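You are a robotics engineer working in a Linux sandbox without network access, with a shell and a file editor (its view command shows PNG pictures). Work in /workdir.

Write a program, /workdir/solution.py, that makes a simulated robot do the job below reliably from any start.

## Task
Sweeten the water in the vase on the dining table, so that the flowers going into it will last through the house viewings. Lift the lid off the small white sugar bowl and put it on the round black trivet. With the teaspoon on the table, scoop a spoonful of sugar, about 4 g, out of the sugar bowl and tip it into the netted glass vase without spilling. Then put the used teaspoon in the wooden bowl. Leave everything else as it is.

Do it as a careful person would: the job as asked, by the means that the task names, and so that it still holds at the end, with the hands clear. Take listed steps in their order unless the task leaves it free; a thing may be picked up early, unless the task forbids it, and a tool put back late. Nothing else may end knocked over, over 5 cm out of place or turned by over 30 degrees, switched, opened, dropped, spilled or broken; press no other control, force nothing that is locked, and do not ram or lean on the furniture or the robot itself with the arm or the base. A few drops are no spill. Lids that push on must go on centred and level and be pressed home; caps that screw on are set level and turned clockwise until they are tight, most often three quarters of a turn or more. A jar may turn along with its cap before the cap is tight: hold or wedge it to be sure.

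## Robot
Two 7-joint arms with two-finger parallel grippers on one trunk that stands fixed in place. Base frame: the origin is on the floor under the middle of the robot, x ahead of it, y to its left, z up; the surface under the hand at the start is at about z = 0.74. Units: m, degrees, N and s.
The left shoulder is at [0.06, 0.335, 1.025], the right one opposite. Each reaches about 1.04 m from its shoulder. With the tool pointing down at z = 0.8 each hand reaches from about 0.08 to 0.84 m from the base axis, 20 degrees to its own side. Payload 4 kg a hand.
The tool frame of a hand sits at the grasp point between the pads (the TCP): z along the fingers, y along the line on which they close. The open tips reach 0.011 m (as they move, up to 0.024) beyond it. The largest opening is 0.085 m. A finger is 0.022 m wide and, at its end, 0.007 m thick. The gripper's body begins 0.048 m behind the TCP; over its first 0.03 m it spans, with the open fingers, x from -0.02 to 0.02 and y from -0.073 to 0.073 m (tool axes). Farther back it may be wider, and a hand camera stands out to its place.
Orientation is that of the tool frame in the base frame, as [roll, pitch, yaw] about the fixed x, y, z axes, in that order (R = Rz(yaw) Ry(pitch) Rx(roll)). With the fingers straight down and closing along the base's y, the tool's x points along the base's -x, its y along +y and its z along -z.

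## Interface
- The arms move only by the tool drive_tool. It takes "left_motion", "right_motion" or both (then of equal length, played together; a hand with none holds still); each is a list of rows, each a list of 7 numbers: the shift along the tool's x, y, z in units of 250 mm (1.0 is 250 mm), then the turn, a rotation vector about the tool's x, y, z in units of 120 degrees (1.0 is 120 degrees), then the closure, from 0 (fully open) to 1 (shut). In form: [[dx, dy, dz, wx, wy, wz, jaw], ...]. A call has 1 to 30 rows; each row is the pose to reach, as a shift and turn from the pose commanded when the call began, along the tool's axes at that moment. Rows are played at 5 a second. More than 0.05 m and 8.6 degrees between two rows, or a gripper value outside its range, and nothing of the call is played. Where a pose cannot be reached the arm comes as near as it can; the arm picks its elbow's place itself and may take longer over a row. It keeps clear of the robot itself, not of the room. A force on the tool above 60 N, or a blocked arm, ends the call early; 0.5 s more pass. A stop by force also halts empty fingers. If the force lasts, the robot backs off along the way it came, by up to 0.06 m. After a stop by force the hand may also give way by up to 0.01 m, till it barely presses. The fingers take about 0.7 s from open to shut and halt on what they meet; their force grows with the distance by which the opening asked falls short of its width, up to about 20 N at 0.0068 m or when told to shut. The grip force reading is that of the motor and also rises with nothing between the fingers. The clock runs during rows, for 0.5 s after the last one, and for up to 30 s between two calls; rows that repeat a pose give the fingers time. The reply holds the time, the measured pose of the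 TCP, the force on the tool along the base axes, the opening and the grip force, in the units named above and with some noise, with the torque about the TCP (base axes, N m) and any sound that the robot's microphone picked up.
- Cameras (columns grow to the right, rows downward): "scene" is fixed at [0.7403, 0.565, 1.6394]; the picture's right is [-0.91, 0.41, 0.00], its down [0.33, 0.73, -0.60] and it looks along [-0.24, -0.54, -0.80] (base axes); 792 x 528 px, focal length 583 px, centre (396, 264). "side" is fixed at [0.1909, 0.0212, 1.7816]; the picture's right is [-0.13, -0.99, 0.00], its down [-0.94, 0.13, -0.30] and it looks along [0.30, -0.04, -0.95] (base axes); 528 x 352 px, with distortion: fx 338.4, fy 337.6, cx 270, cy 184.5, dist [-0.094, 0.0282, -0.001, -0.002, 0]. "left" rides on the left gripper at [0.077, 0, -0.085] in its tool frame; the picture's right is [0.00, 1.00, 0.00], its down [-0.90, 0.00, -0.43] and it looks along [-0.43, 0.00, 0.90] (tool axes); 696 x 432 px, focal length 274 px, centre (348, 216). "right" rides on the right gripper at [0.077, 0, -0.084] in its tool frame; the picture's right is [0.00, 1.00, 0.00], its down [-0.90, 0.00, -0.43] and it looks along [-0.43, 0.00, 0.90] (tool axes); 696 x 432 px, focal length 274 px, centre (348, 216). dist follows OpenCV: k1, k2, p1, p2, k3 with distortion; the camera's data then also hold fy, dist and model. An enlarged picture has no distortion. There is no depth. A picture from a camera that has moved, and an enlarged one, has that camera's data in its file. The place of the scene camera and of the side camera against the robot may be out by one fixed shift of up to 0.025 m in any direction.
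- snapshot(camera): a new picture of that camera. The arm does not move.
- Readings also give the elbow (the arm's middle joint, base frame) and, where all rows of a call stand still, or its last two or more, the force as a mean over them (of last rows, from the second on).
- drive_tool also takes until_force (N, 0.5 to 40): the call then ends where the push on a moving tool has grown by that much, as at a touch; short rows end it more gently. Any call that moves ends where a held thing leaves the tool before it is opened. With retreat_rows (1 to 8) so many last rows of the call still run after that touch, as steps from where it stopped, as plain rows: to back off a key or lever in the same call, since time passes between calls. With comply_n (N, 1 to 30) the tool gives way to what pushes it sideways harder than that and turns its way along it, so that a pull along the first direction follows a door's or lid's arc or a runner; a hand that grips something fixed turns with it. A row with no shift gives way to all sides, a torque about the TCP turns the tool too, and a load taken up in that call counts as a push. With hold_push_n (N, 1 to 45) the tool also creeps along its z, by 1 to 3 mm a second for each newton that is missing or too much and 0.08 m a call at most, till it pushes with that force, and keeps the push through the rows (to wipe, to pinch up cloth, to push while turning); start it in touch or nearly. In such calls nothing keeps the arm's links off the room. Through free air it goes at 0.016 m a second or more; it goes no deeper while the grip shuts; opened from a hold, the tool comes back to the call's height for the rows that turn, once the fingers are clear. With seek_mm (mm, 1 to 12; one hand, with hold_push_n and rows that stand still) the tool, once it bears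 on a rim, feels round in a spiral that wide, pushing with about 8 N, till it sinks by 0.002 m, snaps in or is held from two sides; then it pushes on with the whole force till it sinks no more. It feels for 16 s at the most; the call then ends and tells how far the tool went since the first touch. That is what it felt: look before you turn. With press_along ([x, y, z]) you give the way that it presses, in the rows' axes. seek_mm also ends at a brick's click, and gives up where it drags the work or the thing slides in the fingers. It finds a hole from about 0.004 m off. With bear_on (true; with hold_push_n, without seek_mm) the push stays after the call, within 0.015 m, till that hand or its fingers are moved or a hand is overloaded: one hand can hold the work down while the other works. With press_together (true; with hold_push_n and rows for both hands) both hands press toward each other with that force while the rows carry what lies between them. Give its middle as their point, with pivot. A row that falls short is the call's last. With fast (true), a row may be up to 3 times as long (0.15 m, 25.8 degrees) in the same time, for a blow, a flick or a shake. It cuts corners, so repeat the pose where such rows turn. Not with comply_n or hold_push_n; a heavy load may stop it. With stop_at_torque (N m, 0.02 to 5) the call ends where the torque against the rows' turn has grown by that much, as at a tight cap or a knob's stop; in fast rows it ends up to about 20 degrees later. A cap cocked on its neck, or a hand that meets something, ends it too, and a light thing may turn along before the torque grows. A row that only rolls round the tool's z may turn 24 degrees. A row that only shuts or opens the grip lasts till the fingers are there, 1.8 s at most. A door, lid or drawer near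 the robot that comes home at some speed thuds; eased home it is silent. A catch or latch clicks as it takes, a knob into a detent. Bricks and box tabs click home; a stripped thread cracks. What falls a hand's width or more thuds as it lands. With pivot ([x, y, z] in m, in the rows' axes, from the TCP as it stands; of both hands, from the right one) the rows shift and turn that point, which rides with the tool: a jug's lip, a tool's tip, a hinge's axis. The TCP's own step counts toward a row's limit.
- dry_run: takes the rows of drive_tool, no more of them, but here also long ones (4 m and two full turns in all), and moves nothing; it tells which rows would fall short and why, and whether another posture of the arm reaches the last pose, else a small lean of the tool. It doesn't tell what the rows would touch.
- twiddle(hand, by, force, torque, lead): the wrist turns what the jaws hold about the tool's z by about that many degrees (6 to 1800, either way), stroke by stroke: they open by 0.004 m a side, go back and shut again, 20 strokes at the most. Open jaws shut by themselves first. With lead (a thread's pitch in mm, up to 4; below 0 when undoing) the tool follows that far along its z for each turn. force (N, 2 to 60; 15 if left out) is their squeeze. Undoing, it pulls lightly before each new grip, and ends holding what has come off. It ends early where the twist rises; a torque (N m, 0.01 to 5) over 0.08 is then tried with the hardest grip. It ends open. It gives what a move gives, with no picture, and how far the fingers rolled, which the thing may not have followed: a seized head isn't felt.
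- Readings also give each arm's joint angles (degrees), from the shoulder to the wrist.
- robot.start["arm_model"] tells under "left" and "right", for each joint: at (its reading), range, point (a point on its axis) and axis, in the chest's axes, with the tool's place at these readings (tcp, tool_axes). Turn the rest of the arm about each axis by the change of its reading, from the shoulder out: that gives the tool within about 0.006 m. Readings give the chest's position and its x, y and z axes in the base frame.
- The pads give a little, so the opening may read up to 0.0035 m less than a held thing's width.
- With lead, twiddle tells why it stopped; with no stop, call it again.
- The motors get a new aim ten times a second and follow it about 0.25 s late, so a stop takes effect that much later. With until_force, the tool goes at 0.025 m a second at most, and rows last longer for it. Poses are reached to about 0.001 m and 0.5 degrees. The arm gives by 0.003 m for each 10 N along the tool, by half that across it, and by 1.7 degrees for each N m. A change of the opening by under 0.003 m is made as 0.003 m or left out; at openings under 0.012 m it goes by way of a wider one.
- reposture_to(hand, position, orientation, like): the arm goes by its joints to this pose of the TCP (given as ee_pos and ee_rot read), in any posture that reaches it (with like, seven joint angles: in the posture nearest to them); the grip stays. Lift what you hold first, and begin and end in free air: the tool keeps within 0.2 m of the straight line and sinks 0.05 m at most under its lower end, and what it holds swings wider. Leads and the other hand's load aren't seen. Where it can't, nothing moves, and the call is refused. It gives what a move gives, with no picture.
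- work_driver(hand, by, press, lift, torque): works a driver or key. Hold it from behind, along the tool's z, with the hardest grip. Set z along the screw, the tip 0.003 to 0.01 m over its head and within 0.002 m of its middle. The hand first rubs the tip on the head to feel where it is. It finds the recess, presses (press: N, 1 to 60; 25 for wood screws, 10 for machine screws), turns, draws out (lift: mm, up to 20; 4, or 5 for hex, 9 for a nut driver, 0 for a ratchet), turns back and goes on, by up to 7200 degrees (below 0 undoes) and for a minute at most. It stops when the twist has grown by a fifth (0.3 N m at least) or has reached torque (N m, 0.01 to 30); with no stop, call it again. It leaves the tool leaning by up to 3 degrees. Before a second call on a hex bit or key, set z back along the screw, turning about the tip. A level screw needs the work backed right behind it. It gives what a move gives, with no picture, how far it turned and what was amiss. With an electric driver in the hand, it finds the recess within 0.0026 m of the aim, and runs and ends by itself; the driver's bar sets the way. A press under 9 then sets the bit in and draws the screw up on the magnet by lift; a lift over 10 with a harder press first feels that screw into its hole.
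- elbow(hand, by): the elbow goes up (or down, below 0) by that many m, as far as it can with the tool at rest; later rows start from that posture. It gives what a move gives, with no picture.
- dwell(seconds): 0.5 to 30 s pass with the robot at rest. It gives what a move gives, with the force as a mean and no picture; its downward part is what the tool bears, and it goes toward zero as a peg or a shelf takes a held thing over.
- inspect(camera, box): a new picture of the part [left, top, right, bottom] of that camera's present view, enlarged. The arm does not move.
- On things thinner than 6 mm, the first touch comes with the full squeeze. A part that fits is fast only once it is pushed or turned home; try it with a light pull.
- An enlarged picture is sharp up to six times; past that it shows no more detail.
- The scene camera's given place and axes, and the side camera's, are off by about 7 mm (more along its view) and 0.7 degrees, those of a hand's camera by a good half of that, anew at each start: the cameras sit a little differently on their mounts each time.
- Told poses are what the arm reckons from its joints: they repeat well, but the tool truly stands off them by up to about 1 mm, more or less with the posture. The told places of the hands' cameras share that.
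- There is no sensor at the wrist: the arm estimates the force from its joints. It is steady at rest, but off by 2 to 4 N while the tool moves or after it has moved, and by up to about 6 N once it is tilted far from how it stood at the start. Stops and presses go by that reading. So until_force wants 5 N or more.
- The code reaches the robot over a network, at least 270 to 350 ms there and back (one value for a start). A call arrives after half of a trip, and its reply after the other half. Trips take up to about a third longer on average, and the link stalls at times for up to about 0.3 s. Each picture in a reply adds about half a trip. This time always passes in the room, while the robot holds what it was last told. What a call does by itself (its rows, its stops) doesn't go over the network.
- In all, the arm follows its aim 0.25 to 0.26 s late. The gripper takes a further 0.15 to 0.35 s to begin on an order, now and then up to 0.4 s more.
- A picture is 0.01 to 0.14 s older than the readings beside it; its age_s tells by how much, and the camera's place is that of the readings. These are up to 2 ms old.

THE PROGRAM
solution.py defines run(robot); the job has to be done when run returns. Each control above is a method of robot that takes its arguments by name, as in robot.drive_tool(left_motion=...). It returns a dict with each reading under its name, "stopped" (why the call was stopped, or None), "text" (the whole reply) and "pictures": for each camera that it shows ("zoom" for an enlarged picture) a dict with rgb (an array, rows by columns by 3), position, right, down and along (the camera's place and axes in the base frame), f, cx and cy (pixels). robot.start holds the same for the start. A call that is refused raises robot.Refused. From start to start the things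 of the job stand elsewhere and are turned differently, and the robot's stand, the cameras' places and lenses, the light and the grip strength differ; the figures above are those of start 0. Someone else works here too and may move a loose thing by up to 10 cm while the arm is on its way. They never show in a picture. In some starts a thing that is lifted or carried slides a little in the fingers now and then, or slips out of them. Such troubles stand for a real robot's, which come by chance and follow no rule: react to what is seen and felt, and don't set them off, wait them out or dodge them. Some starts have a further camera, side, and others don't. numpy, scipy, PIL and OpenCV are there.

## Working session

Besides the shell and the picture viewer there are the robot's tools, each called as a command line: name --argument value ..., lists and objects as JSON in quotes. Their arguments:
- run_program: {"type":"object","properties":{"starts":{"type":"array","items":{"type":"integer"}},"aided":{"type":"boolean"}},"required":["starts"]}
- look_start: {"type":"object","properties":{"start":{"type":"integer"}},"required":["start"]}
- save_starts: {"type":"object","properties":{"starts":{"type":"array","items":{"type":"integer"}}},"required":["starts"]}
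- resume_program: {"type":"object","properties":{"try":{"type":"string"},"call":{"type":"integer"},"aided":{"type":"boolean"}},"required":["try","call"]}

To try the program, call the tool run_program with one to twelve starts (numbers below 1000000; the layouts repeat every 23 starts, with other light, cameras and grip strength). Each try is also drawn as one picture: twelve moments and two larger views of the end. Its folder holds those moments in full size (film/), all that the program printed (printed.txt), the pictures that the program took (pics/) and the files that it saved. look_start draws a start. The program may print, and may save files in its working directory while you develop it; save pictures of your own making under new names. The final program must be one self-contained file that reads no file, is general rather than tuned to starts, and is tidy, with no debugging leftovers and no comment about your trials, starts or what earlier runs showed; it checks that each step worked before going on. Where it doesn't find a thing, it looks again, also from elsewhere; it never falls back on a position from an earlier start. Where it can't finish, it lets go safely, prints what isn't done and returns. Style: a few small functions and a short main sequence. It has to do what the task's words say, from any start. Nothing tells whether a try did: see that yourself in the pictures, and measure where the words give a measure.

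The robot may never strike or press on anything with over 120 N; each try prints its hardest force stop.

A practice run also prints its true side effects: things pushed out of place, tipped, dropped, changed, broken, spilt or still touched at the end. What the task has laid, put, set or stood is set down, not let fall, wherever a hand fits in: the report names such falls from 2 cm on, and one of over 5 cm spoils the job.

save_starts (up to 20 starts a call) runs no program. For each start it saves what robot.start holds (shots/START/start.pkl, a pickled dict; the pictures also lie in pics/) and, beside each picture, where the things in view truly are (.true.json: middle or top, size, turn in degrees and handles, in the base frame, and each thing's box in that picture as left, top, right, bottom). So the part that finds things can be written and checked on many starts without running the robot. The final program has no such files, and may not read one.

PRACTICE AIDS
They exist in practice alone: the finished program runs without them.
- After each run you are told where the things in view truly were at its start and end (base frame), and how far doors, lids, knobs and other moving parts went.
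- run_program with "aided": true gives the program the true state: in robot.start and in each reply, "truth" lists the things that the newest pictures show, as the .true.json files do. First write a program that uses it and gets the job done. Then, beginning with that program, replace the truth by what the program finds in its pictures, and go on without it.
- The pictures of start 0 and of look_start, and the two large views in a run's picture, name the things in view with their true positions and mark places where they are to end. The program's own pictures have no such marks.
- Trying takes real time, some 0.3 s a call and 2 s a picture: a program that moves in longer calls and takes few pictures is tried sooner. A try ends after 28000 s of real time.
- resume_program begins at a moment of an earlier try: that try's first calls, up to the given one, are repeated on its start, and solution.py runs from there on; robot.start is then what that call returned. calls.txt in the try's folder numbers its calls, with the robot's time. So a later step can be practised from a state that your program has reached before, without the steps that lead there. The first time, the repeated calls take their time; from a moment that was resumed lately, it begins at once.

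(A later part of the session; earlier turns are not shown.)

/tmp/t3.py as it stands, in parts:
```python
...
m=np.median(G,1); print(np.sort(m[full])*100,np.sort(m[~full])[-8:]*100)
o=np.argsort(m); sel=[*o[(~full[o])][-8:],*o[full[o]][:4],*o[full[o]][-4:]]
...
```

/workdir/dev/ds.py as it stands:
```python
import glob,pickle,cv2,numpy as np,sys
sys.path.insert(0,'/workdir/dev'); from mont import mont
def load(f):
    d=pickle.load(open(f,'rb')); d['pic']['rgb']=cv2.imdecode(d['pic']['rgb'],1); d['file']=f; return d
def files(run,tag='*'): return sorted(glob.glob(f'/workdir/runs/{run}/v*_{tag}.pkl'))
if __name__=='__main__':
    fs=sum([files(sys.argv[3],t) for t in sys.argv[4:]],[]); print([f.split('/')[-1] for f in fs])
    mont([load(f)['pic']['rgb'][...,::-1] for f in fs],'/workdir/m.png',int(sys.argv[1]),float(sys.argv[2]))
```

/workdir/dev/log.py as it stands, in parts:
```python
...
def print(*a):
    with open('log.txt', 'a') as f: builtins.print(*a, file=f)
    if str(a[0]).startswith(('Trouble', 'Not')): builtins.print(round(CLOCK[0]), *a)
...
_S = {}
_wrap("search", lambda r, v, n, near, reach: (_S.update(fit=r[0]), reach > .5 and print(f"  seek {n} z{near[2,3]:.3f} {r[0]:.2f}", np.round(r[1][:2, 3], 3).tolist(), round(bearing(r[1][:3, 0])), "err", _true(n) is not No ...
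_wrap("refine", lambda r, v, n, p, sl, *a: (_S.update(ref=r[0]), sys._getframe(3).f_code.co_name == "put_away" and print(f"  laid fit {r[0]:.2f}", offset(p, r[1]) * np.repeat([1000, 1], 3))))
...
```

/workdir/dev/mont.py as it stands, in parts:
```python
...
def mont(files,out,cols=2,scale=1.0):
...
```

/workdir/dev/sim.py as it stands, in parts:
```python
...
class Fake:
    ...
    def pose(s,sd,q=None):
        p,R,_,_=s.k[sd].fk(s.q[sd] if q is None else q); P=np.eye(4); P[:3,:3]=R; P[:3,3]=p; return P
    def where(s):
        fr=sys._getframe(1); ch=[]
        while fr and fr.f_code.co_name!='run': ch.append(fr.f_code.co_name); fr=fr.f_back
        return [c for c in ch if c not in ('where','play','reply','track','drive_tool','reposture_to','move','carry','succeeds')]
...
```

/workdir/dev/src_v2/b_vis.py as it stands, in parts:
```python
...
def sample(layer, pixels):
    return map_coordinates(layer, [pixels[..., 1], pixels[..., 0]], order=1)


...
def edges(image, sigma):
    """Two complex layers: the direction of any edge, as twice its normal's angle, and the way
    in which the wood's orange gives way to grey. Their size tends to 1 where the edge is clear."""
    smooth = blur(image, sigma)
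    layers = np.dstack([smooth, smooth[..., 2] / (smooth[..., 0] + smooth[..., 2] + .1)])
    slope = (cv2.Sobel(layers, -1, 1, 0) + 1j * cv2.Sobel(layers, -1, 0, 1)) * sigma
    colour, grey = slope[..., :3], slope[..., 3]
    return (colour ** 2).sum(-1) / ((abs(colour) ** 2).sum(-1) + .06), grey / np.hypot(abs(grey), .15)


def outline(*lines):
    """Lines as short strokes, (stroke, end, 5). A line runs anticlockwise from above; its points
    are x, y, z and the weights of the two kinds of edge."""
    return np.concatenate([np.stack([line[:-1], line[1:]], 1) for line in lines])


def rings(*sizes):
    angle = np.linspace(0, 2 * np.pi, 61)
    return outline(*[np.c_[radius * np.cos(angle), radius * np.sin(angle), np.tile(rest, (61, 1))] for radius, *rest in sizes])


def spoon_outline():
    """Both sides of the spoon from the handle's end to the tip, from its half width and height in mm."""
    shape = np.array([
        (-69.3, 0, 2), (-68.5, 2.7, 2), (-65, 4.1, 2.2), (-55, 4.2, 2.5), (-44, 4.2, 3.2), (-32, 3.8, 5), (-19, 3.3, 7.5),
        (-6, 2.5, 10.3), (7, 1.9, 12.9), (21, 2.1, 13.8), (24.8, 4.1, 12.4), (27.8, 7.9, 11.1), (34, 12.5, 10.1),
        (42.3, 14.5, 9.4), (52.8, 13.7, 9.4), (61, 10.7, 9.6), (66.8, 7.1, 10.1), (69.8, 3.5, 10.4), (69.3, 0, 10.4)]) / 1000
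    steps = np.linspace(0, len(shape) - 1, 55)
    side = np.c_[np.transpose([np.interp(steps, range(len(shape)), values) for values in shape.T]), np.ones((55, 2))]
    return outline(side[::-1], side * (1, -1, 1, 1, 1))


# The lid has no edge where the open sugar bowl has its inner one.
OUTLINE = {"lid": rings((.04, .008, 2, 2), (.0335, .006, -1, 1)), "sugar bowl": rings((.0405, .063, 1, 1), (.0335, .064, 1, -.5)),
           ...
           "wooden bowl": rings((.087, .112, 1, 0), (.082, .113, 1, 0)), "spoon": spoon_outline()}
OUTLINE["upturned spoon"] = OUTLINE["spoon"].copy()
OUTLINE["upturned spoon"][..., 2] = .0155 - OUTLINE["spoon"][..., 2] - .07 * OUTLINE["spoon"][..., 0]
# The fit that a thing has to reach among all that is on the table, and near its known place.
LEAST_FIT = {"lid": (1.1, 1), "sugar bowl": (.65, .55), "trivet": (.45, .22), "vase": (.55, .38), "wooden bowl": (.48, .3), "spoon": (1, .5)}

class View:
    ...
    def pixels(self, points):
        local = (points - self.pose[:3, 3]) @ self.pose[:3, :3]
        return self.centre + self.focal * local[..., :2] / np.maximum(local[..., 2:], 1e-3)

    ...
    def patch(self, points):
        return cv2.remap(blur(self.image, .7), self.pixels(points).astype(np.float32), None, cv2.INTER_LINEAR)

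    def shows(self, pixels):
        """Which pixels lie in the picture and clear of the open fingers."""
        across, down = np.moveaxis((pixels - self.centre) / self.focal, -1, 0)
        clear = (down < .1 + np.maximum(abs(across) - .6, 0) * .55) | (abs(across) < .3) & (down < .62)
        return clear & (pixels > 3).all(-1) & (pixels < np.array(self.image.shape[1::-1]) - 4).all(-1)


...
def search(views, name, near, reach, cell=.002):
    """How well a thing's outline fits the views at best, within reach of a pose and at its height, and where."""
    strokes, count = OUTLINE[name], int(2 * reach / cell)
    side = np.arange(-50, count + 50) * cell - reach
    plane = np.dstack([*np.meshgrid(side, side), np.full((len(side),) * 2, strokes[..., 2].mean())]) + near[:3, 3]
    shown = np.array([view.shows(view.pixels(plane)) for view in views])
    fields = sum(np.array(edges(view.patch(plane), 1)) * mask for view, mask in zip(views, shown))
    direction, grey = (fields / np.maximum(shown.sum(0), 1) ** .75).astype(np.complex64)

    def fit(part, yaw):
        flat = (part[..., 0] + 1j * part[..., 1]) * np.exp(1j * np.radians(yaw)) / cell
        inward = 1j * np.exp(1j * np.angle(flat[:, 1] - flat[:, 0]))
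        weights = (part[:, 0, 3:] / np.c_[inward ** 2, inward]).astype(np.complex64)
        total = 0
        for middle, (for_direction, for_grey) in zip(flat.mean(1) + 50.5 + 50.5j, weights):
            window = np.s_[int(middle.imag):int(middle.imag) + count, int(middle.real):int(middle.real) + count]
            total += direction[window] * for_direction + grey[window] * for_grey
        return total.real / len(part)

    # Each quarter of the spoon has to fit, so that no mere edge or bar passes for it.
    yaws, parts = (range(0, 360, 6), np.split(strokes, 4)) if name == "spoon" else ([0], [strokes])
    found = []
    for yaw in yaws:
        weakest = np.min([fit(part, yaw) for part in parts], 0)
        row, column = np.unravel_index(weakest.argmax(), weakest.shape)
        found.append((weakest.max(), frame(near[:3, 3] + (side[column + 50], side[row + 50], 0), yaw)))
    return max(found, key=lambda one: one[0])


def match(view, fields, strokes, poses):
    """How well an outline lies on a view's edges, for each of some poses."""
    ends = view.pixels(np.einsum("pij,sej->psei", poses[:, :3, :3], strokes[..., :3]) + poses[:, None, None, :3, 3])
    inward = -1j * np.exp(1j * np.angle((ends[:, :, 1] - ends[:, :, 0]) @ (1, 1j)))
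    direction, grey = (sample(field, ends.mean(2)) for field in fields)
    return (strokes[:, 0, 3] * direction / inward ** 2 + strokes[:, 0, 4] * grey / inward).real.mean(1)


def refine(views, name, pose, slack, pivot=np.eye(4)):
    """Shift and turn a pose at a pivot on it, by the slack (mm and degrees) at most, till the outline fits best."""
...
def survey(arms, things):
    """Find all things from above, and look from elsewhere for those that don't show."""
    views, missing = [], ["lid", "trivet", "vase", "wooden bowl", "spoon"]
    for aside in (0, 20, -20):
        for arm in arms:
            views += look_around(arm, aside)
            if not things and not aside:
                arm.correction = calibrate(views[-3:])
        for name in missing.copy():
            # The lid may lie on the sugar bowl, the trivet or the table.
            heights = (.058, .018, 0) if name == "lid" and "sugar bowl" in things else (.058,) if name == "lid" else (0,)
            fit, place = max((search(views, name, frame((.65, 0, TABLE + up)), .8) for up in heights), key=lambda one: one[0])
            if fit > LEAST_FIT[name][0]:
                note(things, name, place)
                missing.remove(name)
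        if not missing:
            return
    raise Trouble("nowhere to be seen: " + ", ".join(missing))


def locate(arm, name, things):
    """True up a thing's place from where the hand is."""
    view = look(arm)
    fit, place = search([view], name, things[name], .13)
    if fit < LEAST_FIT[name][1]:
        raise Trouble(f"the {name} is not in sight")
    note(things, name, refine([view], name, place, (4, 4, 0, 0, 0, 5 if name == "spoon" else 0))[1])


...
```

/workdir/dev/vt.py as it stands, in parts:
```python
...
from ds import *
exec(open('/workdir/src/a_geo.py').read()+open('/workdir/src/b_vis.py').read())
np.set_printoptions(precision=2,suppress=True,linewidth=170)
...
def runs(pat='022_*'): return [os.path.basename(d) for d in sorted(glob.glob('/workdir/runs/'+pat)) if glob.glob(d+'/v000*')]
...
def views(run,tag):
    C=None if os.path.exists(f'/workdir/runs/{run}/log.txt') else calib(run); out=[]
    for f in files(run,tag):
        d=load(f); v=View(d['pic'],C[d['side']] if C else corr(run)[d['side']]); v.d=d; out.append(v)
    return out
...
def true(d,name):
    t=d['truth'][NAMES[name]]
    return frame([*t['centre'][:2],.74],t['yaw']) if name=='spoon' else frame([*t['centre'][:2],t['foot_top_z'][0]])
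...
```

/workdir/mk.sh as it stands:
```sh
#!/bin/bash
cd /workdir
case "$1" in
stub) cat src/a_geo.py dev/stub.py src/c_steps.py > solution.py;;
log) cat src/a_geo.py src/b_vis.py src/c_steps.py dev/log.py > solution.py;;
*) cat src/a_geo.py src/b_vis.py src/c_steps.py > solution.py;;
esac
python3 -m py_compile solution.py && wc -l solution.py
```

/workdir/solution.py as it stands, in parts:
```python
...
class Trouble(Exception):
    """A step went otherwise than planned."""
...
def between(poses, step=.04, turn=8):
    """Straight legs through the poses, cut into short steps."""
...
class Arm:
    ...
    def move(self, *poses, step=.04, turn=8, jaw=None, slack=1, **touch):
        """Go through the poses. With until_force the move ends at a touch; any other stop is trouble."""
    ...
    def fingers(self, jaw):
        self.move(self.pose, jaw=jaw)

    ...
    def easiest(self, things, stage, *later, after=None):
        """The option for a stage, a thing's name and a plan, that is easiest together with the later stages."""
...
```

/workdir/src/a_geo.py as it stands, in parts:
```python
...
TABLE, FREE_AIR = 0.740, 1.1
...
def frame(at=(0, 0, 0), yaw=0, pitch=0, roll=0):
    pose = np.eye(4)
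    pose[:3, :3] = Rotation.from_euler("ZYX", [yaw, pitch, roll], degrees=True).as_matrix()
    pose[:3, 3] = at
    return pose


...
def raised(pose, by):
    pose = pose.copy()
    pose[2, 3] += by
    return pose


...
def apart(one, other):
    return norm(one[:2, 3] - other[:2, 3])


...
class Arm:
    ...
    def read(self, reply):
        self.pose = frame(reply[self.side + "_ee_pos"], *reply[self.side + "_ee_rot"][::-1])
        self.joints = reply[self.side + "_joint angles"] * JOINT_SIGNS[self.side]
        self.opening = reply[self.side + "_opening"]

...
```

```bash
cd /workdir && for s in 13 5 4 6 20 14; do echo "== $s"; grep -v seek runs/031_start$s/log.txt | cut -c1-130; done
```

```text
== 13
  calib [-3.1  3.1 -3.5 -0.2  1.9  3.5]
  calib [ 0.5  2.2  2.2 -1.9 -0.7  0.8]
  86 right lid 1.64/1.62 [0.631, -0.25] hd 8 ease 1.0 err [ 0.8 -0.4  0. ]
  96 right trivet 0.40/0.50 [0.621, 0.019] hd 32 ease 1.0 err [ 0.9 -1.2  0. ]
 105 right lid 1.56/1.62 [0.621, 0.017] hd 32 ease 1.0 err [ 0.9 -1.6  0. ]
 132 right spoon 1.17/1.62 [0.413, -0.523] hd 12 ease 0.94 err [ 0.4 -0.3  0.3]
  turned to 42
 166 right spoon 1.30/1.56 [0.414, -0.525] hd 42 ease 0.18 err [ 0.5 -1.2 -0.5]
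  side? spoon 1.53 5
  side? upturned spoon 1.40 5
 183   held 1.11 slid -0.4 dip 0.2 fill 0.15 open 8.0 [ 1.4 -0.9  0. ] -1.1
 191 right sugar bowl 0.85/0.95 [0.63, -0.252] hd 59 ease 0.23 err [-0.3 -1.5  0. ]
 191   held 0.99 slid 0.2 dip 0.2 fill 0.20 open 8.0 [ 0.5 -0.7 -0.3] -0.0
 206   held 0.81 slid -0.4 dip -0.7 fill 1.00 open 8.0 [ 0.7 -1.7  0.5] -1.1
 216 right vase 0.55/0.57 [1.033, -0.296] hd 3 ease 0.76 err [-0.1 -1.6  0. ]
 216   held 0.88 slid 0.2 dip -0.4 fill 1.00 open 8.0 [ 0.7 -0.9 -0.4] -0.9
 230   held 0.81 slid -0.1 dip -0.4 fill 0.29 open 8.0 [ 0.5 -1.5 -0.7] -1.1
 238 right wooden bowl 0.53/0.50 [0.345, -0.283] hd -89 ease 0.73 err [ 0.3 -0.9  0. ]
 238   held 1.11 slid -0.8 dip -0.4 fill 0.09 open 8.0 [ 2.2  0.6 -0.4] 1.0
  laid fit 0.87 [ 4.5 -2.2  0.1  0.  -1.5  2.1]
end 259.3 [(21, 'right', 4, 245), (1.2001, 'right', 226)]
== 5
  calib [-3.6  3.  -0.9  1.5 -5.5  1.2]
  calib [ 1.3 -0.1 -6.7 -3.   4.1 -1.1]
  86 left lid 1.67/1.65 [0.679, -0.102] hd -35 ease 1.0 err [-0.6 -2.2  0. ]
  96 left trivet 0.40/0.50 [0.67, 0.168] hd -16 ease 1.0 err [-0.2 -1.9  0. ]
 104 left lid 1.53/1.61 [0.67, 0.167] hd -15 ease 1.0 err [-0.3 -2.4  0. ]
 124 right spoon 1.53/1.62 [0.457, -0.465] hd 60 ease 1.0 err [ 0.9 -0.6 -0.2]
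  turned to 62
 155 right spoon 1.42/1.60 [0.456, -0.464] hd 61 ease 0.25 err [1.6 1.2 0.3]
  side? spoon 1.62 0
  side? upturned spoon 1.49 0
 172   held 1.22 slid -0.3 dip 0.3 fill 0.23 open 8.1 [1.9 1.3 1.1] -0.3
 180 right sugar bowl 0.78/0.84 [0.678, -0.102] hd 70 ease 0.26 err [-1.7 -2.2  0. ]
 180   held 0.95 slid -0.1 dip 0.2 fill 0.30 open 8.1 [ 1.8  1.  -0.8] 1.0
 195   held 0.94 slid -1.1 dip -0.3 fill 1.00 open 8.1 [1.6 0.8 0.2] -0.4
 205 right vase 0.64/0.59 [0.924, -0.113] hd 13 ease 0.98 err [ 0.7 -1.5  0. ]
 205   held 0.89 slid 0.7 dip 0.0 fill 1.00 open 7.5 [ 1.7 -0.6 -0.8] -0.3
 219   held 0.85 slid 0.2 dip 1.2 fill 0.25 open 7.5 [ 1.6  0.1 -0.4] -0.2
 226 right wooden bowl 0.52/0.45 [0.445, -0.218] hd -61 ease 1.0 err [ 1.5 -5.5  0. ]
 226   held 1.17 slid 0.5 dip 0.3 fill 0.14 open 7.5 [3.2 1.3 1.9] -0.8
  laid fit 0.86 [ -0.7   0.1 -13.8  -0.   -0.7  -0.4]
end 246.7 [(18, 'right', 6, 152), (1.1899, 'right', 215)]
== 4
  calib [ 1.1  1.4 -6.5 -0.6  1.6 -1. ]
  calib [-0.6  2.7 -6.3 -2.3 -0.7 -2.1]
  83 right lid 1.70/1.70 [0.628, -0.25] hd 8 ease 1.0 err [-2.2  0.4  0. ]
  92 right trivet 0.38/0.47 [0.618, 0.02] hd 32 ease 1.0 err [-2.1  0.2  0. ]
 101 right lid 1.58/1.67 [0.617, 0.02] hd 33 ease 1.0 err [-2.4 -0.   0. ]
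 121 right spoon 1.52/1.63 [0.667, -0.542] hd 126 ease 1.0 err [ 0.5 -0.5  0.1]
 125 right spoon 1.47/1.61 [0.667, -0.543] hd 121 ease 1.0 err [ 0.1 -0.4  0.3]
  turned to 37
 156 right spoon 1.48/1.57 [0.667, -0.543] hd 37 ease 0.85 err [0.5 1.  0.1]
  side? spoon 1.61 5
  side? upturned spoon 1.42 5
 173   held 1.08 slid 1.1 dip 0.5 fill 0.30 open 7.9 [-0.1  1.7 -0. ] -0.3
 180 right sugar bowl 0.84/0.91 [0.627, -0.25] hd 69 ease 0.84 err [-2.8  0.   0. ]
 180   held 0.93 slid 1.8 dip 1.9 fill 0.27 open 7.9 [0.3 1.3 0.6] 0.5
 194   held 0.79 slid 2.0 dip 0.3 fill 1.00 open 7.9 [0.1 0.5 1. ] -0.5
 205 right vase 0.58/0.56 [1.035, -0.271] hd 23 ease 0.85 err [1.3 3.6 0. ]
 205   held 0.85 slid 3.2 dip 0.6 fill 1.00 open 7.9 [-0.7  2.   0.6] -0.4
 218   held 0.94 slid 3.6 dip 1.0 fill 0.26 open 7.9 [-0.7  2.   0.7] -0.3
 226 right wooden bowl 0.51/0.43 [0.334, -0.158] hd 133 ease 0.85 err [-1.6  1.5  0. ]
 226   held 1.15 slid 4.6 dip 2.9 fill 0.36 open 7.6 [0.3 0.3 0.1] -0.6
  laid fit 0.93 [  0.4   0.5 -14.4   0.    0.2  -0.9]
end 246.2 [(28, 'right', 7, 166), (1.1899, 'right', 170)]
== 6
  calib [-3.6 -1.   0.5  3.4  3.1  3.4]
  calib [-3.6 -0.3 -3.6  4.9  1.9 -0.1]
  88 left lid 1.70/1.67 [0.73, 0.05] hd -23 ease 1.0 err [-0.1 -0.4  0. ]
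  98 left trivet 0.37/0.53 [0.72, 0.32] hd -1 ease 1.0 err [ 0.1 -0.1  0. ]
 107 left lid 1.59/1.69 [0.72, 0.32] hd -2 ease 1.0 err [-0.4  0.2  0. ]
 126 right spoon 1.08/1.46 [0.472, -0.302] hd -66 ease 0.93 err [-0.2 -0.4  0. ]
  turned to -37
 156 left spoon 1.47/1.63 [0.471, -0.302] hd -37 ease 0.54 err [-1.  -1.  -0.2]
  side? spoon 1.64 3
  side? upturned spoon 1.40 3
 174   held 1.19 slid 0.2 dip -0.2 fill 0.16 open 8.0 [-1.  -0.2  0.9] -0.7
 181 left sugar bowl 0.95/0.99 [0.728, 0.05] hd -23 ease 0.51 err [-1.8  0.2  0. ]
 181   held 0.91 slid -1.0 dip 0.2 fill 0.23 open 8.0 [-0.6  0.1  0.8] -0.0
 196   held 0.74 slid -1.8 dip -4.4 fill 1.00 open 8.0 [ 0.5 -0.6 -0.1] -0.4
 204 left vase 0.59/0.55 [0.895, 0.054] hd -21 ease 0.69 err [-0.8 -0.5  0. ]
 204   held 0.87 slid -0.5 dip -5.9 fill 1.00 open 8.0 [-1.   0.1  0. ] -0.2
 219   held 0.83 slid -0.7 dip -4.7 fill 0.21 open 8.0 [-0.1  0.2 -0.3] -0.1
 227 left wooden bowl 0.45/0.40 [0.441, -0.063] hd -47 ease 1.0 err [-0.5  0.8  0. ]
 227   held 1.13 slid -1.1 dip -5.4 fill 0.13 open 8.0 [-0.5 -0.6 -0.8] -0.5
  laid fit 0.99 [  9.4  -0.6 -11.3   0.   -4.6  -1.8]
end 246.8 [(21, 'left', 4, 196), (1.213, 'left', 171)]
== 20
  calib [-0.7 -3.  -4.6  4.2  0.9  1. ]
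  calib [-2.2 -2.2  7.8  1.7  2.3  0. ]
  88 left lid 1.63/1.58 [0.631, 0.449] hd 11 ease 1.0 err [ 1.4 -0.7  0. ]
  98 left trivet 0.33/0.50 [0.621, 0.719] hd 34 ease 1.0 err [ 1.3 -0.6  0. ]
 106 left lid 1.55/1.60 [0.621, 0.719] hd 34 ease 1.0 err [ 0.9 -0.4  0. ]
 137 left spoon 1.46/1.57 [0.629, 0.104] hd 30 ease 0.56 err [-0.2 -0.2 -0.3]
  side? spoon 1.61 0
  side? upturned spoon 1.46 0
 154   held 1.21 slid -0.9 dip 0.3 fill 0.17 open 8.0 [ 0.4 -0.3 -0.1] -5.0
 161 left sugar bowl 0.89/0.93 [0.63, 0.448] hd 71 ease 0.78 err [-0.1 -2.4  0. ]
 161   held 0.98 slid -0.5 dip 0.1 fill 0.20 open 8.0 [ 0.3 -1.3 -0.1] -0.3
 176   held 0.89 slid 0.1 dip -2.0 fill 1.00 open 8.0 [-0.9 -0.7  0.3] -0.1
 186 left vase 0.60/0.59 [1.026, 0.445] hd 26 ease 0.94 err [3.1 1.4 0. ]
 186   held 0.85 slid 0.1 dip -2.0 fill 1.00 open 8.0 [-0.8 -1.2  0.5] -0.8
 200   held 0.96 slid -1.0 dip -0.5 fill 0.19 open 8.0 [ 0.8 -1.7 -1.1] -1.6
 210 left wooden bowl 0.41/0.34 [0.397, 0.317] hd -102 ease 0.94 err [ 0.2 -2.6  0. ]
 210   held 1.13 slid 3.2 dip 2.2 fill 0.12 open 7.6 [0.4 0.7 0.2] -0.2
  laid fit 0.82 [ 2.8  1.6 -3.8  0.  -0.4 -3.7]
end 230.4 [(20, 'left', 7, 147), (1.2082, 'left', 151)]
== 14
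  calib [ 4.3  0.6 -1.3  0.1 -0.7 -1.1]
  calib [-1.3  2.5  2.3 -1.5  0.2 -5.6]
  88 left lid 1.68/1.67 [0.631, -0.05] hd -34 ease 0.95 err [1.1 0.3 0. ]
  98 left trivet 0.38/0.47 [0.62, 0.22] hd -12 ease 0.95 err [0.3 0.5 0. ]
 107 left lid 1.56/1.66 [0.621, 0.221] hd -11 ease 0.95 err [-0.1  0.5  0. ]
 127 left spoon 1.52/1.54 [0.435, -0.372] hd -36 ease 0.62 err [-0.7  1.1  0.4]
  side? spoon 1.54 0
  side? upturned spoon 1.44 0
 144   held 1.27 slid -0.7 dip 1.0 fill 0.20 open 8.0 [-0.3  0.9 -0.7] 0.0
 154 left sugar bowl 0.92/0.94 [0.629, -0.048] hd -54 ease 0.59 err [-0.9  1.8  0. ]
 154   held 1.02 slid -0.7 dip 1.2 fill 0.15 open 8.0 [-0.1  1.3 -1. ] 1.1
 168   held 0.82 slid 3.4 dip 1.9 fill 1.00 open 7.6 [-0.9  0.2 -0.5] 0.5
 178 left vase 0.60/0.55 [0.951, -0.043] hd -21 ease 0.61 err [-2.8  2.   0. ]
 178   held 0.84 slid 3.2 dip 2.4 fill 1.00 open 7.6 [-1.1  0.9 -0.5] 0.6
 192   held 0.91 slid 2.6 dip 4.0 fill 0.28 open 7.6 [-0.2  0.9 -0.7] -1.8
 200 left wooden bowl 0.51/0.48 [0.286, -0.01] hd -135 ease 1.0 err [-2.2 -0.4  0. ]
 200   held 1.08 slid 7.7 dip 9.7 fill 0.19 open 7.6 [-0.2 -0.2  0.1] 0.6
  laid fit 0.86 [-0.9  0.6  0.8 -0.   2.1 -0.5]
end 220.3 [(22, 'left', 4, 168), (1.147, 'left', 188)]
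```

View /workdir/runs/031_start13/film.png

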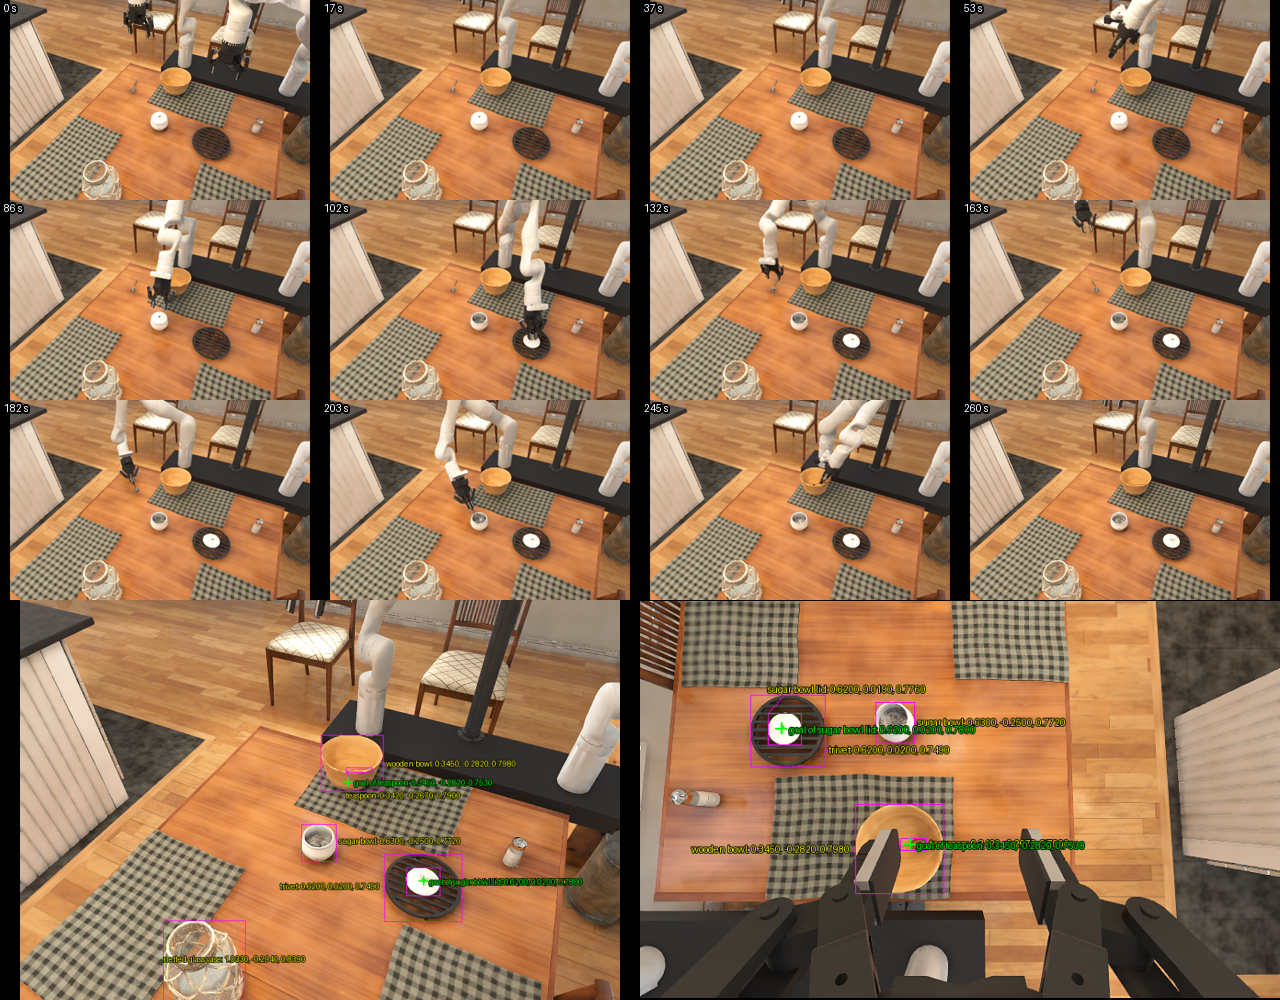

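```bash
cd /workdir; grep -h "side?" runs/*/log.txt | paste - - | awk '{print $3-$8, $4, $3, $8}' | sort -n | tr '\n' ';'; echo; cut -c1-120 runs/030_start20/log.txt | head -50; ls runs/030_start20 | head -60 | tr '\n' ' '
```

```text
-0.32 176 1.09 1.41;0.1 0 1.54 1.44;0.1 0 1.57 1.47;0.1 13 1.53 1.43;0.11 0 1.53 1.42;0.11 13 1.46 1.35;0.11 5 1.61 1.50;0.12 0 1.59 1.47;0.12 0 1.59 1.47;0.12 13 1.53 1.41;0.13 0 1.60 1.47;0.13 0 1.61 1.48;0.13 0 1.62 1.49;0.13 3 1.61 1.48;0.13 5 1.53 1.40;0.14 0 1.61 1.47;0.15 0 1.61 1.46;0.15 0 1.63 1.48;0.15 18 1.55 1.40;0.15 5 1.63 1.48;0.16 0 1.62 1.46;0.17 0 1.58 1.41;0.17 0 1.59 1.42;0.17 0 1.66 1.49;0.18 0 1.57 1.39;0.18 0 1.62 1.44;0.19 0 1.60 1.41;0.19 0 1.64 1.45;0.19 5 1.61 1.42;0.2 0 1.63 1.43;0.2 13 1.52 1.32;0.21 5 1.69 1.48;0.24 3 1.64 1.40;0.25 5 1.67 1.42;0.26 5 1.71 1.45;
  calib [-0.9 -2.9 -4.9  4.2  0.9  1.6]
  calib [-2.1 -2.   7.6  1.8  2.2 -1. ]
  seek lid z0.798 2.26 [0.632, 0.452] 0 err 3
  seek trivet z0.740 0.66 [0.622, 0.72] 0 err 2
  seek vase z0.740 0.79 [1.024, 0.442] 0 err 2
  seek wooden bowl z0.740 0.71 [0.396, 0.324] 0 err 4
  seek spoon z0.740 1.88 [0.63, 0.104] 30 err 1
  84 left lid 1.63/1.59 [0.631, 0.449] hd 12 ease 1.0 err [ 1.2 -0.7  0. ]
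Trouble: INJECTED trivet
   stopped: stopped in row 6 (left hand): the held thing left the tool; the commanded pose is now the measured one
Trouble: the lid slipped out
  seek lid z0.798 1.52 [0.632, 0.454] 0 err 412
  seek lid z0.758 1.20 [0.626, 0.442] 0 err 425
  seek lid z0.740 1.07 [0.63, 0.456] 0 err 410
  seek trivet z0.740 0.67 [0.622, 0.72] 0 err 2
  seek vase z0.740 0.77 [1.022, 0.444] 0 err 1
  seek wooden bowl z0.740 0.72 [0.394, 0.322] 0 err 4
  seek spoon z0.740 1.86 [0.63, 0.104] 30 err 1
 172 left lid 1.05/0.90 [0.632, 0.451] hd 12 ease 1.0 err [-125.5 -394.8    0. ]
Trouble: the fingers missed the lid
  seek lid z0.798 1.50 [0.632, 0.454] 0 err 412
  seek lid z0.758 1.21 [0.626, 0.444] 0 err 423
  seek lid z0.740 1.02 [1.156, 0.27] 0 err 700
  seek trivet z0.740 0.67 [0.622, 0.72] 0 err 2
  seek vase z0.740 0.78 [1.022, 0.442] 0 err 2
  seek wooden bowl z0.740 0.70 [0.396, 0.324] 0 err 4
  seek spoon z0.740 1.85 [0.63, 0.104] 30 err 1
 250 left lid 1.02/0.94 [0.632, 0.45] hd 12 ease 1.0 err [-125.9 -396.3    0. ]
Trouble: the fingers missed the lid
  seek lid z0.798 1.51 [0.632, 0.454] 0 err 412
  seek lid z0.758 1.20 [0.624, 0.444] 0 err 424
  seek lid z0.740 1.08 [0.632, 0.456] 0 err 410
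  seek trivet z0.740 0.65 [0.622, 0.72] 0 err 2
  seek vase z0.740 0.80 [1.024, 0.442] 0 err 2
  seek wooden bowl z0.740 0.72 [0.394, 0.322] 0 err 4
  seek spoon z0.740 1.83 [0.63, 0.104] 30 err 1
 329 left lid 1.06/0.97 [0.632, 0.45] hd 12 ease 1.0 err [-125.9 -395.8    0. ]
Trouble: the fingers missed the lid
  seek lid z0.798 1.48 [0.63, 0.452] 0 err 414
  seek lid z0.758 1.19 [0.628, 0.442] 0 err 424
  seek lid z0.740 1.04 [0.628, 0.456] 0 err 411
  seek trivet z0.740 0.65 [0.622, 0.72] 0 err 2
  seek vase z0.740 0.77 [1.024, 0.442] 0 err 2
  seek wooden bowl z0.740 0.68 [0.394, 0.322] 0 err 4
  seek spoon z0.740 1.86 [0.63, 0.104] 30 err 1
 406 left lid 1.07/0.87 [0.633, 0.449] hd 12 ease 1.0 err [-125.1 -397.     0. ]
Trouble: the fingers missed the lid
  seek lid z0.798 1.53 [0.632, 0.454] 0 err 412
  seek lid z0.758 1.21 [0.626, 0.444] 0 err 423
  seek lid z0.740 1.08 [0.63, 0.456] 0 err 410
calls.txt film film.png joints.txt log.txt pics printed.txt solution.py v000_survey.pkl v001_survey.pkl v002_survey.pkl v003_survey.pkl v004_survey.pkl v005_survey.pkl v006_lid.pkl v007_survey.pkl v008_survey.pkl v009_survey.pkl v010_survey.pkl v011_survey.pkl v012_survey.pkl v013_lid.pkl v014_survey.pkl v015_survey.pkl v016_survey.pkl v017_survey.pkl v018_survey.pkl v019_survey.pkl v020_lid.pkl v021_survey.pkl v022_survey.pkl v023_survey.pkl v024_survey.pkl v025_survey.pkl v026_survey.pkl v027_lid.pkl v028_survey.pkl v029_survey.pkl v030_survey.pkl v031_survey.pkl v032_survey.pkl v033_survey.pkl v034_lid.pkl v035_survey.pkl v036_survey.pkl v037_survey.pkl v038_survey.pkl v039_survey.pkl v040_survey.pkl v041_lid.pkl v042_survey.pkl v043_survey.pkl v044_survey.pkl v045_survey.pkl v046_survey.pkl v047_survey.pkl v048_lid.pkl 
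```

```bash
cd /workdir && python3 - <<'E'
import sys; sys.path.insert(0,'dev')
from ds import *
fs=files('030_start20','survey')[6:12]+files('030_start20','lid')[:3]
print(fs)
mont([load(f)['pic']['rgb'][...,::-1] for f in fs],'/workdir/m.png',3,.7)
E
```

```text
['/workdir/runs/030_start20/v007_survey.pkl', '/workdir/runs/030_start20/v008_survey.pkl', '/workdir/runs/030_start20/v009_survey.pkl', '/workdir/runs/030_start20/v010_survey.pkl', '/workdir/runs/030_start20/v011_survey.pkl', '/workdir/runs/030_start20/v012_survey.pkl', '/workdir/runs/030_start20/v006_lid.pkl', '/workdir/runs/030_start20/v013_lid.pkl', '/workdir/runs/030_start20/v020_lid.pkl']
```

View /workdir/m.png

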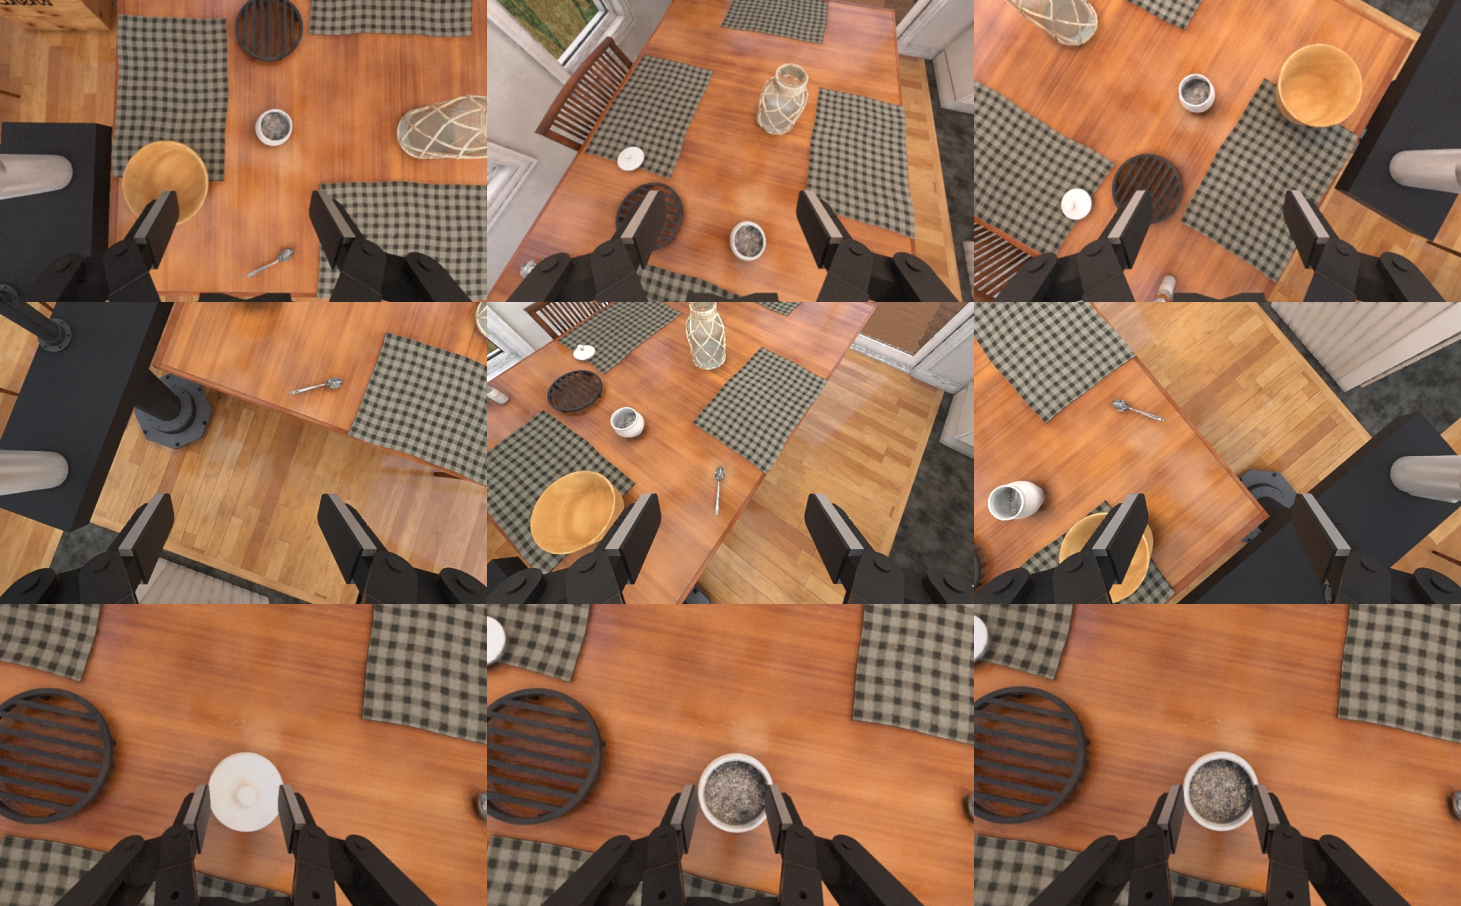

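```bash
cd /workdir && cp -r src dev/src_v3 && python3 - <<'E'
s=open('src/b_vis.py').read()
s=s.replace('''    """Two complex layers: the direction of any edge, as twice its normal's angle, and the way
    in which the wood's orange gives way to grey. Their size tends to 1 where the edge is clear."""''','''    """Three complex layers: the direction of any edge, as twice its normal's angle, and the ways in
    which the picture gets greyer and whiter. Their size tends to 1 where the edge is clear."""''')
s=s.replace('''    colour, grey = slope[..., :3], slope[..., 3]
    return (colour ** 2).sum(-1) / ((abs(colour) ** 2).sum(-1) + .06), grey / np.hypot(abs(grey), .15)''','''    colour, white, grey = slope[..., :3], slope[..., 2], slope[..., 3]
    direction = (colour ** 2).sum(-1) / ((abs(colour) ** 2).sum(-1) + .06)
    return np.array([direction, grey / np.hypot(abs(grey), .15), white / np.hypot(abs(white), .5)])''')
s=s.replace("(stroke, end, 5)","(stroke, end, 6)").replace("the weights of the two kinds","the weights of the three kinds")
s=s.replace("np.ones((55, 2))]","np.tile((1, 1, 0), (55, 1))]").replace("side * (1, -1, 1, 1, 1))","side * (1, -1, 1, 1, 1, 1))")
a=s.index("# The lid has no edge"); b=s.index('OUTLINE["upturned spoon"] = ')
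s=s[:a]+'''# Unlike the open sugar bowl, the lid stays white inside its rim.
OUTLINE = {"lid": rings((.04, .008, 1, 0, 2), (.0335, .006, -1, 0, 2)),
           "sugar bowl": rings((.0405, .063, 1, 1, 0), (.0335, .064, 1, -.5, 0)),
           "trivet": rings((.09, .016, 1, 0, 0), (.081, .018, 1, 0, 0)),
           "vase": rings((.0405, .195, 1, 0, 0), (.0345, .197, 1, 0, 0)),
           "wooden bowl": rings((.087, .112, 1, 0, 0), (.082, .113, 1, 0, 0)),
           "spoon": spoon_outline()}
'''+s[b:]
s=s.replace('''    fields = sum(np.array(edges(view.patch(plane), 1)) * mask for view, mask in zip(views, shown))
    direction, grey = (fields / np.maximum(shown.sum(0), 1) ** .75).astype(np.complex64)
''','''    fields = sum(edges(view.patch(plane), 1) * mask for view, mask in zip(views, shown))
    fields = (fields / np.maximum(shown.sum(0), 1) ** .75).astype(np.complex64)
''')
s=s.replace('''        weights = (part[:, 0, 3:] / np.c_[inward ** 2, inward]).astype(np.complex64)
        total = 0
        for middle, (for_direction, for_grey) in zip(flat.mean(1) + 50.5 + 50.5j, weights):
            window = np.s_[int(middle.imag):int(middle.imag) + count, int(middle.real):int(middle.real) + count]
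            total += direction[window] * for_direction + grey[window] * for_grey
''','''        weights = (part[:, 0, 3:] / np.c_[inward ** 2, inward, inward]).astype(np.complex64)
        corners, total = flat.mean(1) + 50.5 + 50.5j, 0
        for stroke, kind in np.argwhere(weights):
            row, column = int(corners[stroke].imag), int(corners[stroke].real)
            total += fields[kind, row:row + count, column:column + count] * weights[stroke, kind]
''')
s=s.replace('''    direction, grey = (sample(field, ends.mean(2)) for field in fields)
    return (strokes[:, 0, 3] * direction / inward ** 2 + strokes[:, 0, 4] * grey / inward).real.mean(1)''','''    return sum(weights * sample(field, ends.mean(2)) / inward ** power
               for field, weights, power in zip(fields, strokes[:, 0, 3:].T, (2, 1, 1)) if weights.any()).real.mean(1)''')
open('src/b_vis.py','w').write(s)
E
cat > dev/t_lid.py <<'E'
exec(open('/workdir/dev/vt.py').read())
import multiprocessing as mp
CAND=eval(sys.argv[1])
def job(run):
    out=[]
    V=views(run,'survey'); 
    for k in range(0,min(len(V),18),6):
        vs=V[k:k+6]
        if len(vs)<6: break
        d=vs[-1].d; L=true(d,'lid'); B=true(d,'sugar bowl'); row=[]
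        for c in CAND:
            OUTLINE['lid']=rings(*c)
            t=search(vs,'lid',L,.02)
            f=max((search(vs,'lid',frame((.65,0,TABLE+up)),.8) for up in (.058,.018,0)),key=lambda o:o[0])
            ob=max(search(vs,'lid',frame((*B[:2,3],TABLE+up)),.04)[0] for up in (.058,.018,0)) if apart(L,B)>.1 else np.nan
            row.append((t[0],f[0],apart(f[1],L)*1000,(f[1][2,3]-L[2,3])*1000,ob))
        out.append(('survey %.3f'%L[2,3],run,row))
    for v in views(run,'lid')[:3]+views(run,'sugarbowl')[:1]:
        L=true(v.d,'lid'); B=true(v.d,'sugar bowl'); row=[]
        seen=v.shows(v.pixels(L[:3,3][None]))[0] or norm(L[:3,3]-v.pose[:3,3])<.22
        at=L if v.d['tag']=='lid' and norm(L[:3,3]-v.pose[:3,3])<.25 else raised(B,.058)
        for c in CAND:
            OUTLINE['lid']=rings(*c); fit,p=search([v],'lid',at,.13); r=refine([v],'lid',p,(4,4,0,0,0,0))
            row.append((fit,r[0],apart(r[1],at)*1000,0,np.nan))
        out.append((('hover %.3f'%L[2,3]) if at is L else 'hover open',run,row))
    return out
if __name__=='__main__':
    R=runs('030_*')+runs('031_*')+runs('024_*')[:int(sys.argv[2]) if len(sys.argv)>2 else 6]
    with mp.Pool(2) as p: O=sum(p.map(job,R,1),[])
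    for tag in sorted({o[0][:10 if 'survey' not in o[0] else 11] for o in O}):
        A=np.array([o[2] for o in O if o[0].startswith(tag)]); print(tag,len(A))
        for i,c in enumerate(CAND): print('   ',i,'min',A[:,i].min(0),'max',A[:,i].max(0))
E
export OMP_NUM_THREADS=1; time python3 dev/t_lid.py "[((.04,.008,2,2,0),(.0335,.006,-1,1,0)),((.04,.008,1,0,2),(.0335,.006,-1,0,2)),((.04,.008,0,0,3),(.0335,.006,-1,0,2)),((.04,.008,1,0,2),(.0335,.006,-1,0,2),(.028,.012,-1,0,2))]" 4
```

```text
hover 0.75 13
    0 min [1.52 1.6  0.39 0.    nan] max [1.64 1.78 2.36 0.    nan]
    1 min [1.45 1.05 0.66 0.    nan] max [1.56 1.33 4.02 0.    nan]
    2 min [1.43 0.97 0.6  0.    nan] max [1.55 1.34 2.55 0.    nan]
    3 min [0.96 0.71 0.32 0.    nan] max [1.05 0.9  2.29 0.    nan]
hover 0.79 17
    0 min [1.62 1.54 0.27 0.    nan] max [1.7  1.7  2.61 0.    nan]
    1 min [1.39 1.18 0.4  0.    nan] max [1.53 1.31 2.38 0.    nan]
    2 min [1.36 1.09 1.   0.    nan] max [1.53 1.28 2.89 0.    nan]
    3 min [0.93 0.79 0.18 0.    nan] max [1.04 0.89 2.3  0.    nan]
hover open 13
    0 min [0.7  0.31 1.02 0.    nan] max [1.05 0.94 8.18 0.    nan]
    1 min [0.35 0.11 3.53 0.    nan] max [  0.47   0.32 118.04   0.      nan]
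    2 min [0.38 0.02 1.1  0.    nan] max [ 0.5   0.38 45.61  0.     nan]
    3 min [ 0.31  0.13 16.    0.     nan] max [  0.43   0.38 185.45   0.      nan]
survey 0.74 2
    0 min [  1.57   1.5  411.75  56.     1.5 ] max [  1.58   1.52 411.75  56.     1.52]
    1 min [ 1.66  0.9  75.71 56.    0.83] max [ 1.66  0.92 75.71 56.    0.86]
    2 min [ 1.63  0.96 75.71 56.    0.7 ] max [ 1.63  0.97 78.1  56.    0.75]
    3 min [ 1.11  0.61 77.67 56.    0.57] max [ 1.13  0.63 77.67 56.    0.59]
survey 0.75 6
    0 min [2.07 2.07 0.   0.   1.25] max [2.17 2.17 3.16 0.   1.4 ]
    1 min [2.01 2.01 2.83 0.   0.81] max [2.13 2.13 5.1  0.   1.19]
    2 min [1.97 1.97 2.83 0.   0.75] max [2.1  2.1  4.47 0.   1.2 ]
    3 min [1.32 1.32 1.41 0.   0.54] max [1.42 1.42 4.47 0.   0.87]
survey 0.79 17
    0 min [1.63 1.63 0.   0.    nan] max [2.26 2.26 5.66 0.    nan]
    1 min [1.41 1.41 1.   0.    nan] max [1.98 1.98 5.66 0.    nan]
    2 min [1.37 1.37 0.   0.    nan] max [1.92 1.92 4.47 0.    nan]
    3 min [0.95 0.95 0.   0.    nan] max [1.34 1.34 4.47 0.    nan]
real	6m12.233s
user	11m20.987s
sys	0m21.184s
```

```bash
cd /workdir && python3 - <<'E'
s=open('src/b_vis.py').read()
s=s.replace('''    """How well a thing's outline fits the views at best, within reach of a pose and at its height, and where."""
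    strokes, count = OUTLINE[name], int(2 * reach / cell)
    side = np.arange(-50, count + 50) * cell - reach
    plane = np.dstack([*np.meshgrid(side, side), np.full((len(side),) * 2, strokes[..., 2].mean())]) + near[:3, 3]
''','''    """How well a thing's outline fits the views at best, within reach (x, y) of a pose and at its height, and where."""
    strokes = OUTLINE[name]
    x, y = np.meshgrid(*[np.arange(-far - 50 * cell, far + 50 * cell, cell) for far in reach])
    plane = np.dstack([x, y, np.full_like(x, strokes[..., 2].mean())]) + near[:3, 3]
''')
s=s.replace('''fields[kind, row:row + count, column:column + count]''','''fields[kind, row:row - 100, column:column - 100]''')
s=s.replace('''        row, column = np.unravel_index(weakest.argmax(), weakest.shape)
        found.append((weakest.max(), frame(near[:3, 3] + (side[column + 50], side[row + 50], 0), yaw)))
''','''        middle = plane[50:, 50:][np.unravel_index(weakest.argmax(), weakest.shape)]
        found.append((weakest.max(), frame((*middle[:2], near[2, 3]), yaw)))
''')
s=s.replace("frame((.65, 0, TABLE + up)), .8)","frame((.7, 0, TABLE + up)), (.6, 1))").replace("things[name], .13)","things[name], (.13, .13))")
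s=s.replace('"lid": (1.1, 1),','"lid": (1.1, .9),')
open('src/b_vis.py','w').write(s)
s=open('dev/log.py').read()
s=s.replace("reach > .5","reach[0] > .5").replace("reach < .5","reach[0] < .5")
open('dev/log.py','w').write(s)
E
cat > dev/inject_lid.py <<'E'

_dropped = []
_travel = Arm.travel
def _t2(self, things, *stages, **how):
    if self.held == "lid" and not _dropped:
        _dropped.append(1); o = self.easiest(things, *stages); P = between([self.pose, *o.route[1:]], .01, 3)
        far = np.array([apart(p, self.pose) for p in P]); want = [.02, .05, .1, .16, .19, .22][int(abs(self.robot.start["left_ee_pos"][0]) * 1e4) % 6]
        print("Trouble: INJ drop at", want)
        self.move(P[(far > want).argmax()]); self.held = None; self.fingers(.55); self.fingers(1); raise Trouble("INJ lid slipped out")
    return _travel(self, things, *stages, **how)
Arm.travel = _t2
_sw = sweeten
def sweeten(*a): pass
def put_away(*a): pass
E
./mk.sh log; cat dev/inject_lid.py >> solution.py; python3 - <<'E'
import pickle
print({n:int(abs(pickle.load(open(f'/workdir/shots/{n}/start.pkl','rb'))['left_ee_pos'][0])*1e4)%6 for n in range(23)})
E
```

```text
808 solution.py
{0: 4, 1: 4, 2: 5, 3: 5, 4: 1, 5: 2, 6: 0, 7: 5, 8: 4, 9: 1, 10: 1, 11: 4, 12: 0, 13: 1, 14: 3, 15: 2, 16: 0, 17: 3, 18: 0, 19: 3, 20: 3, 21: 3, 22: 5}
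```

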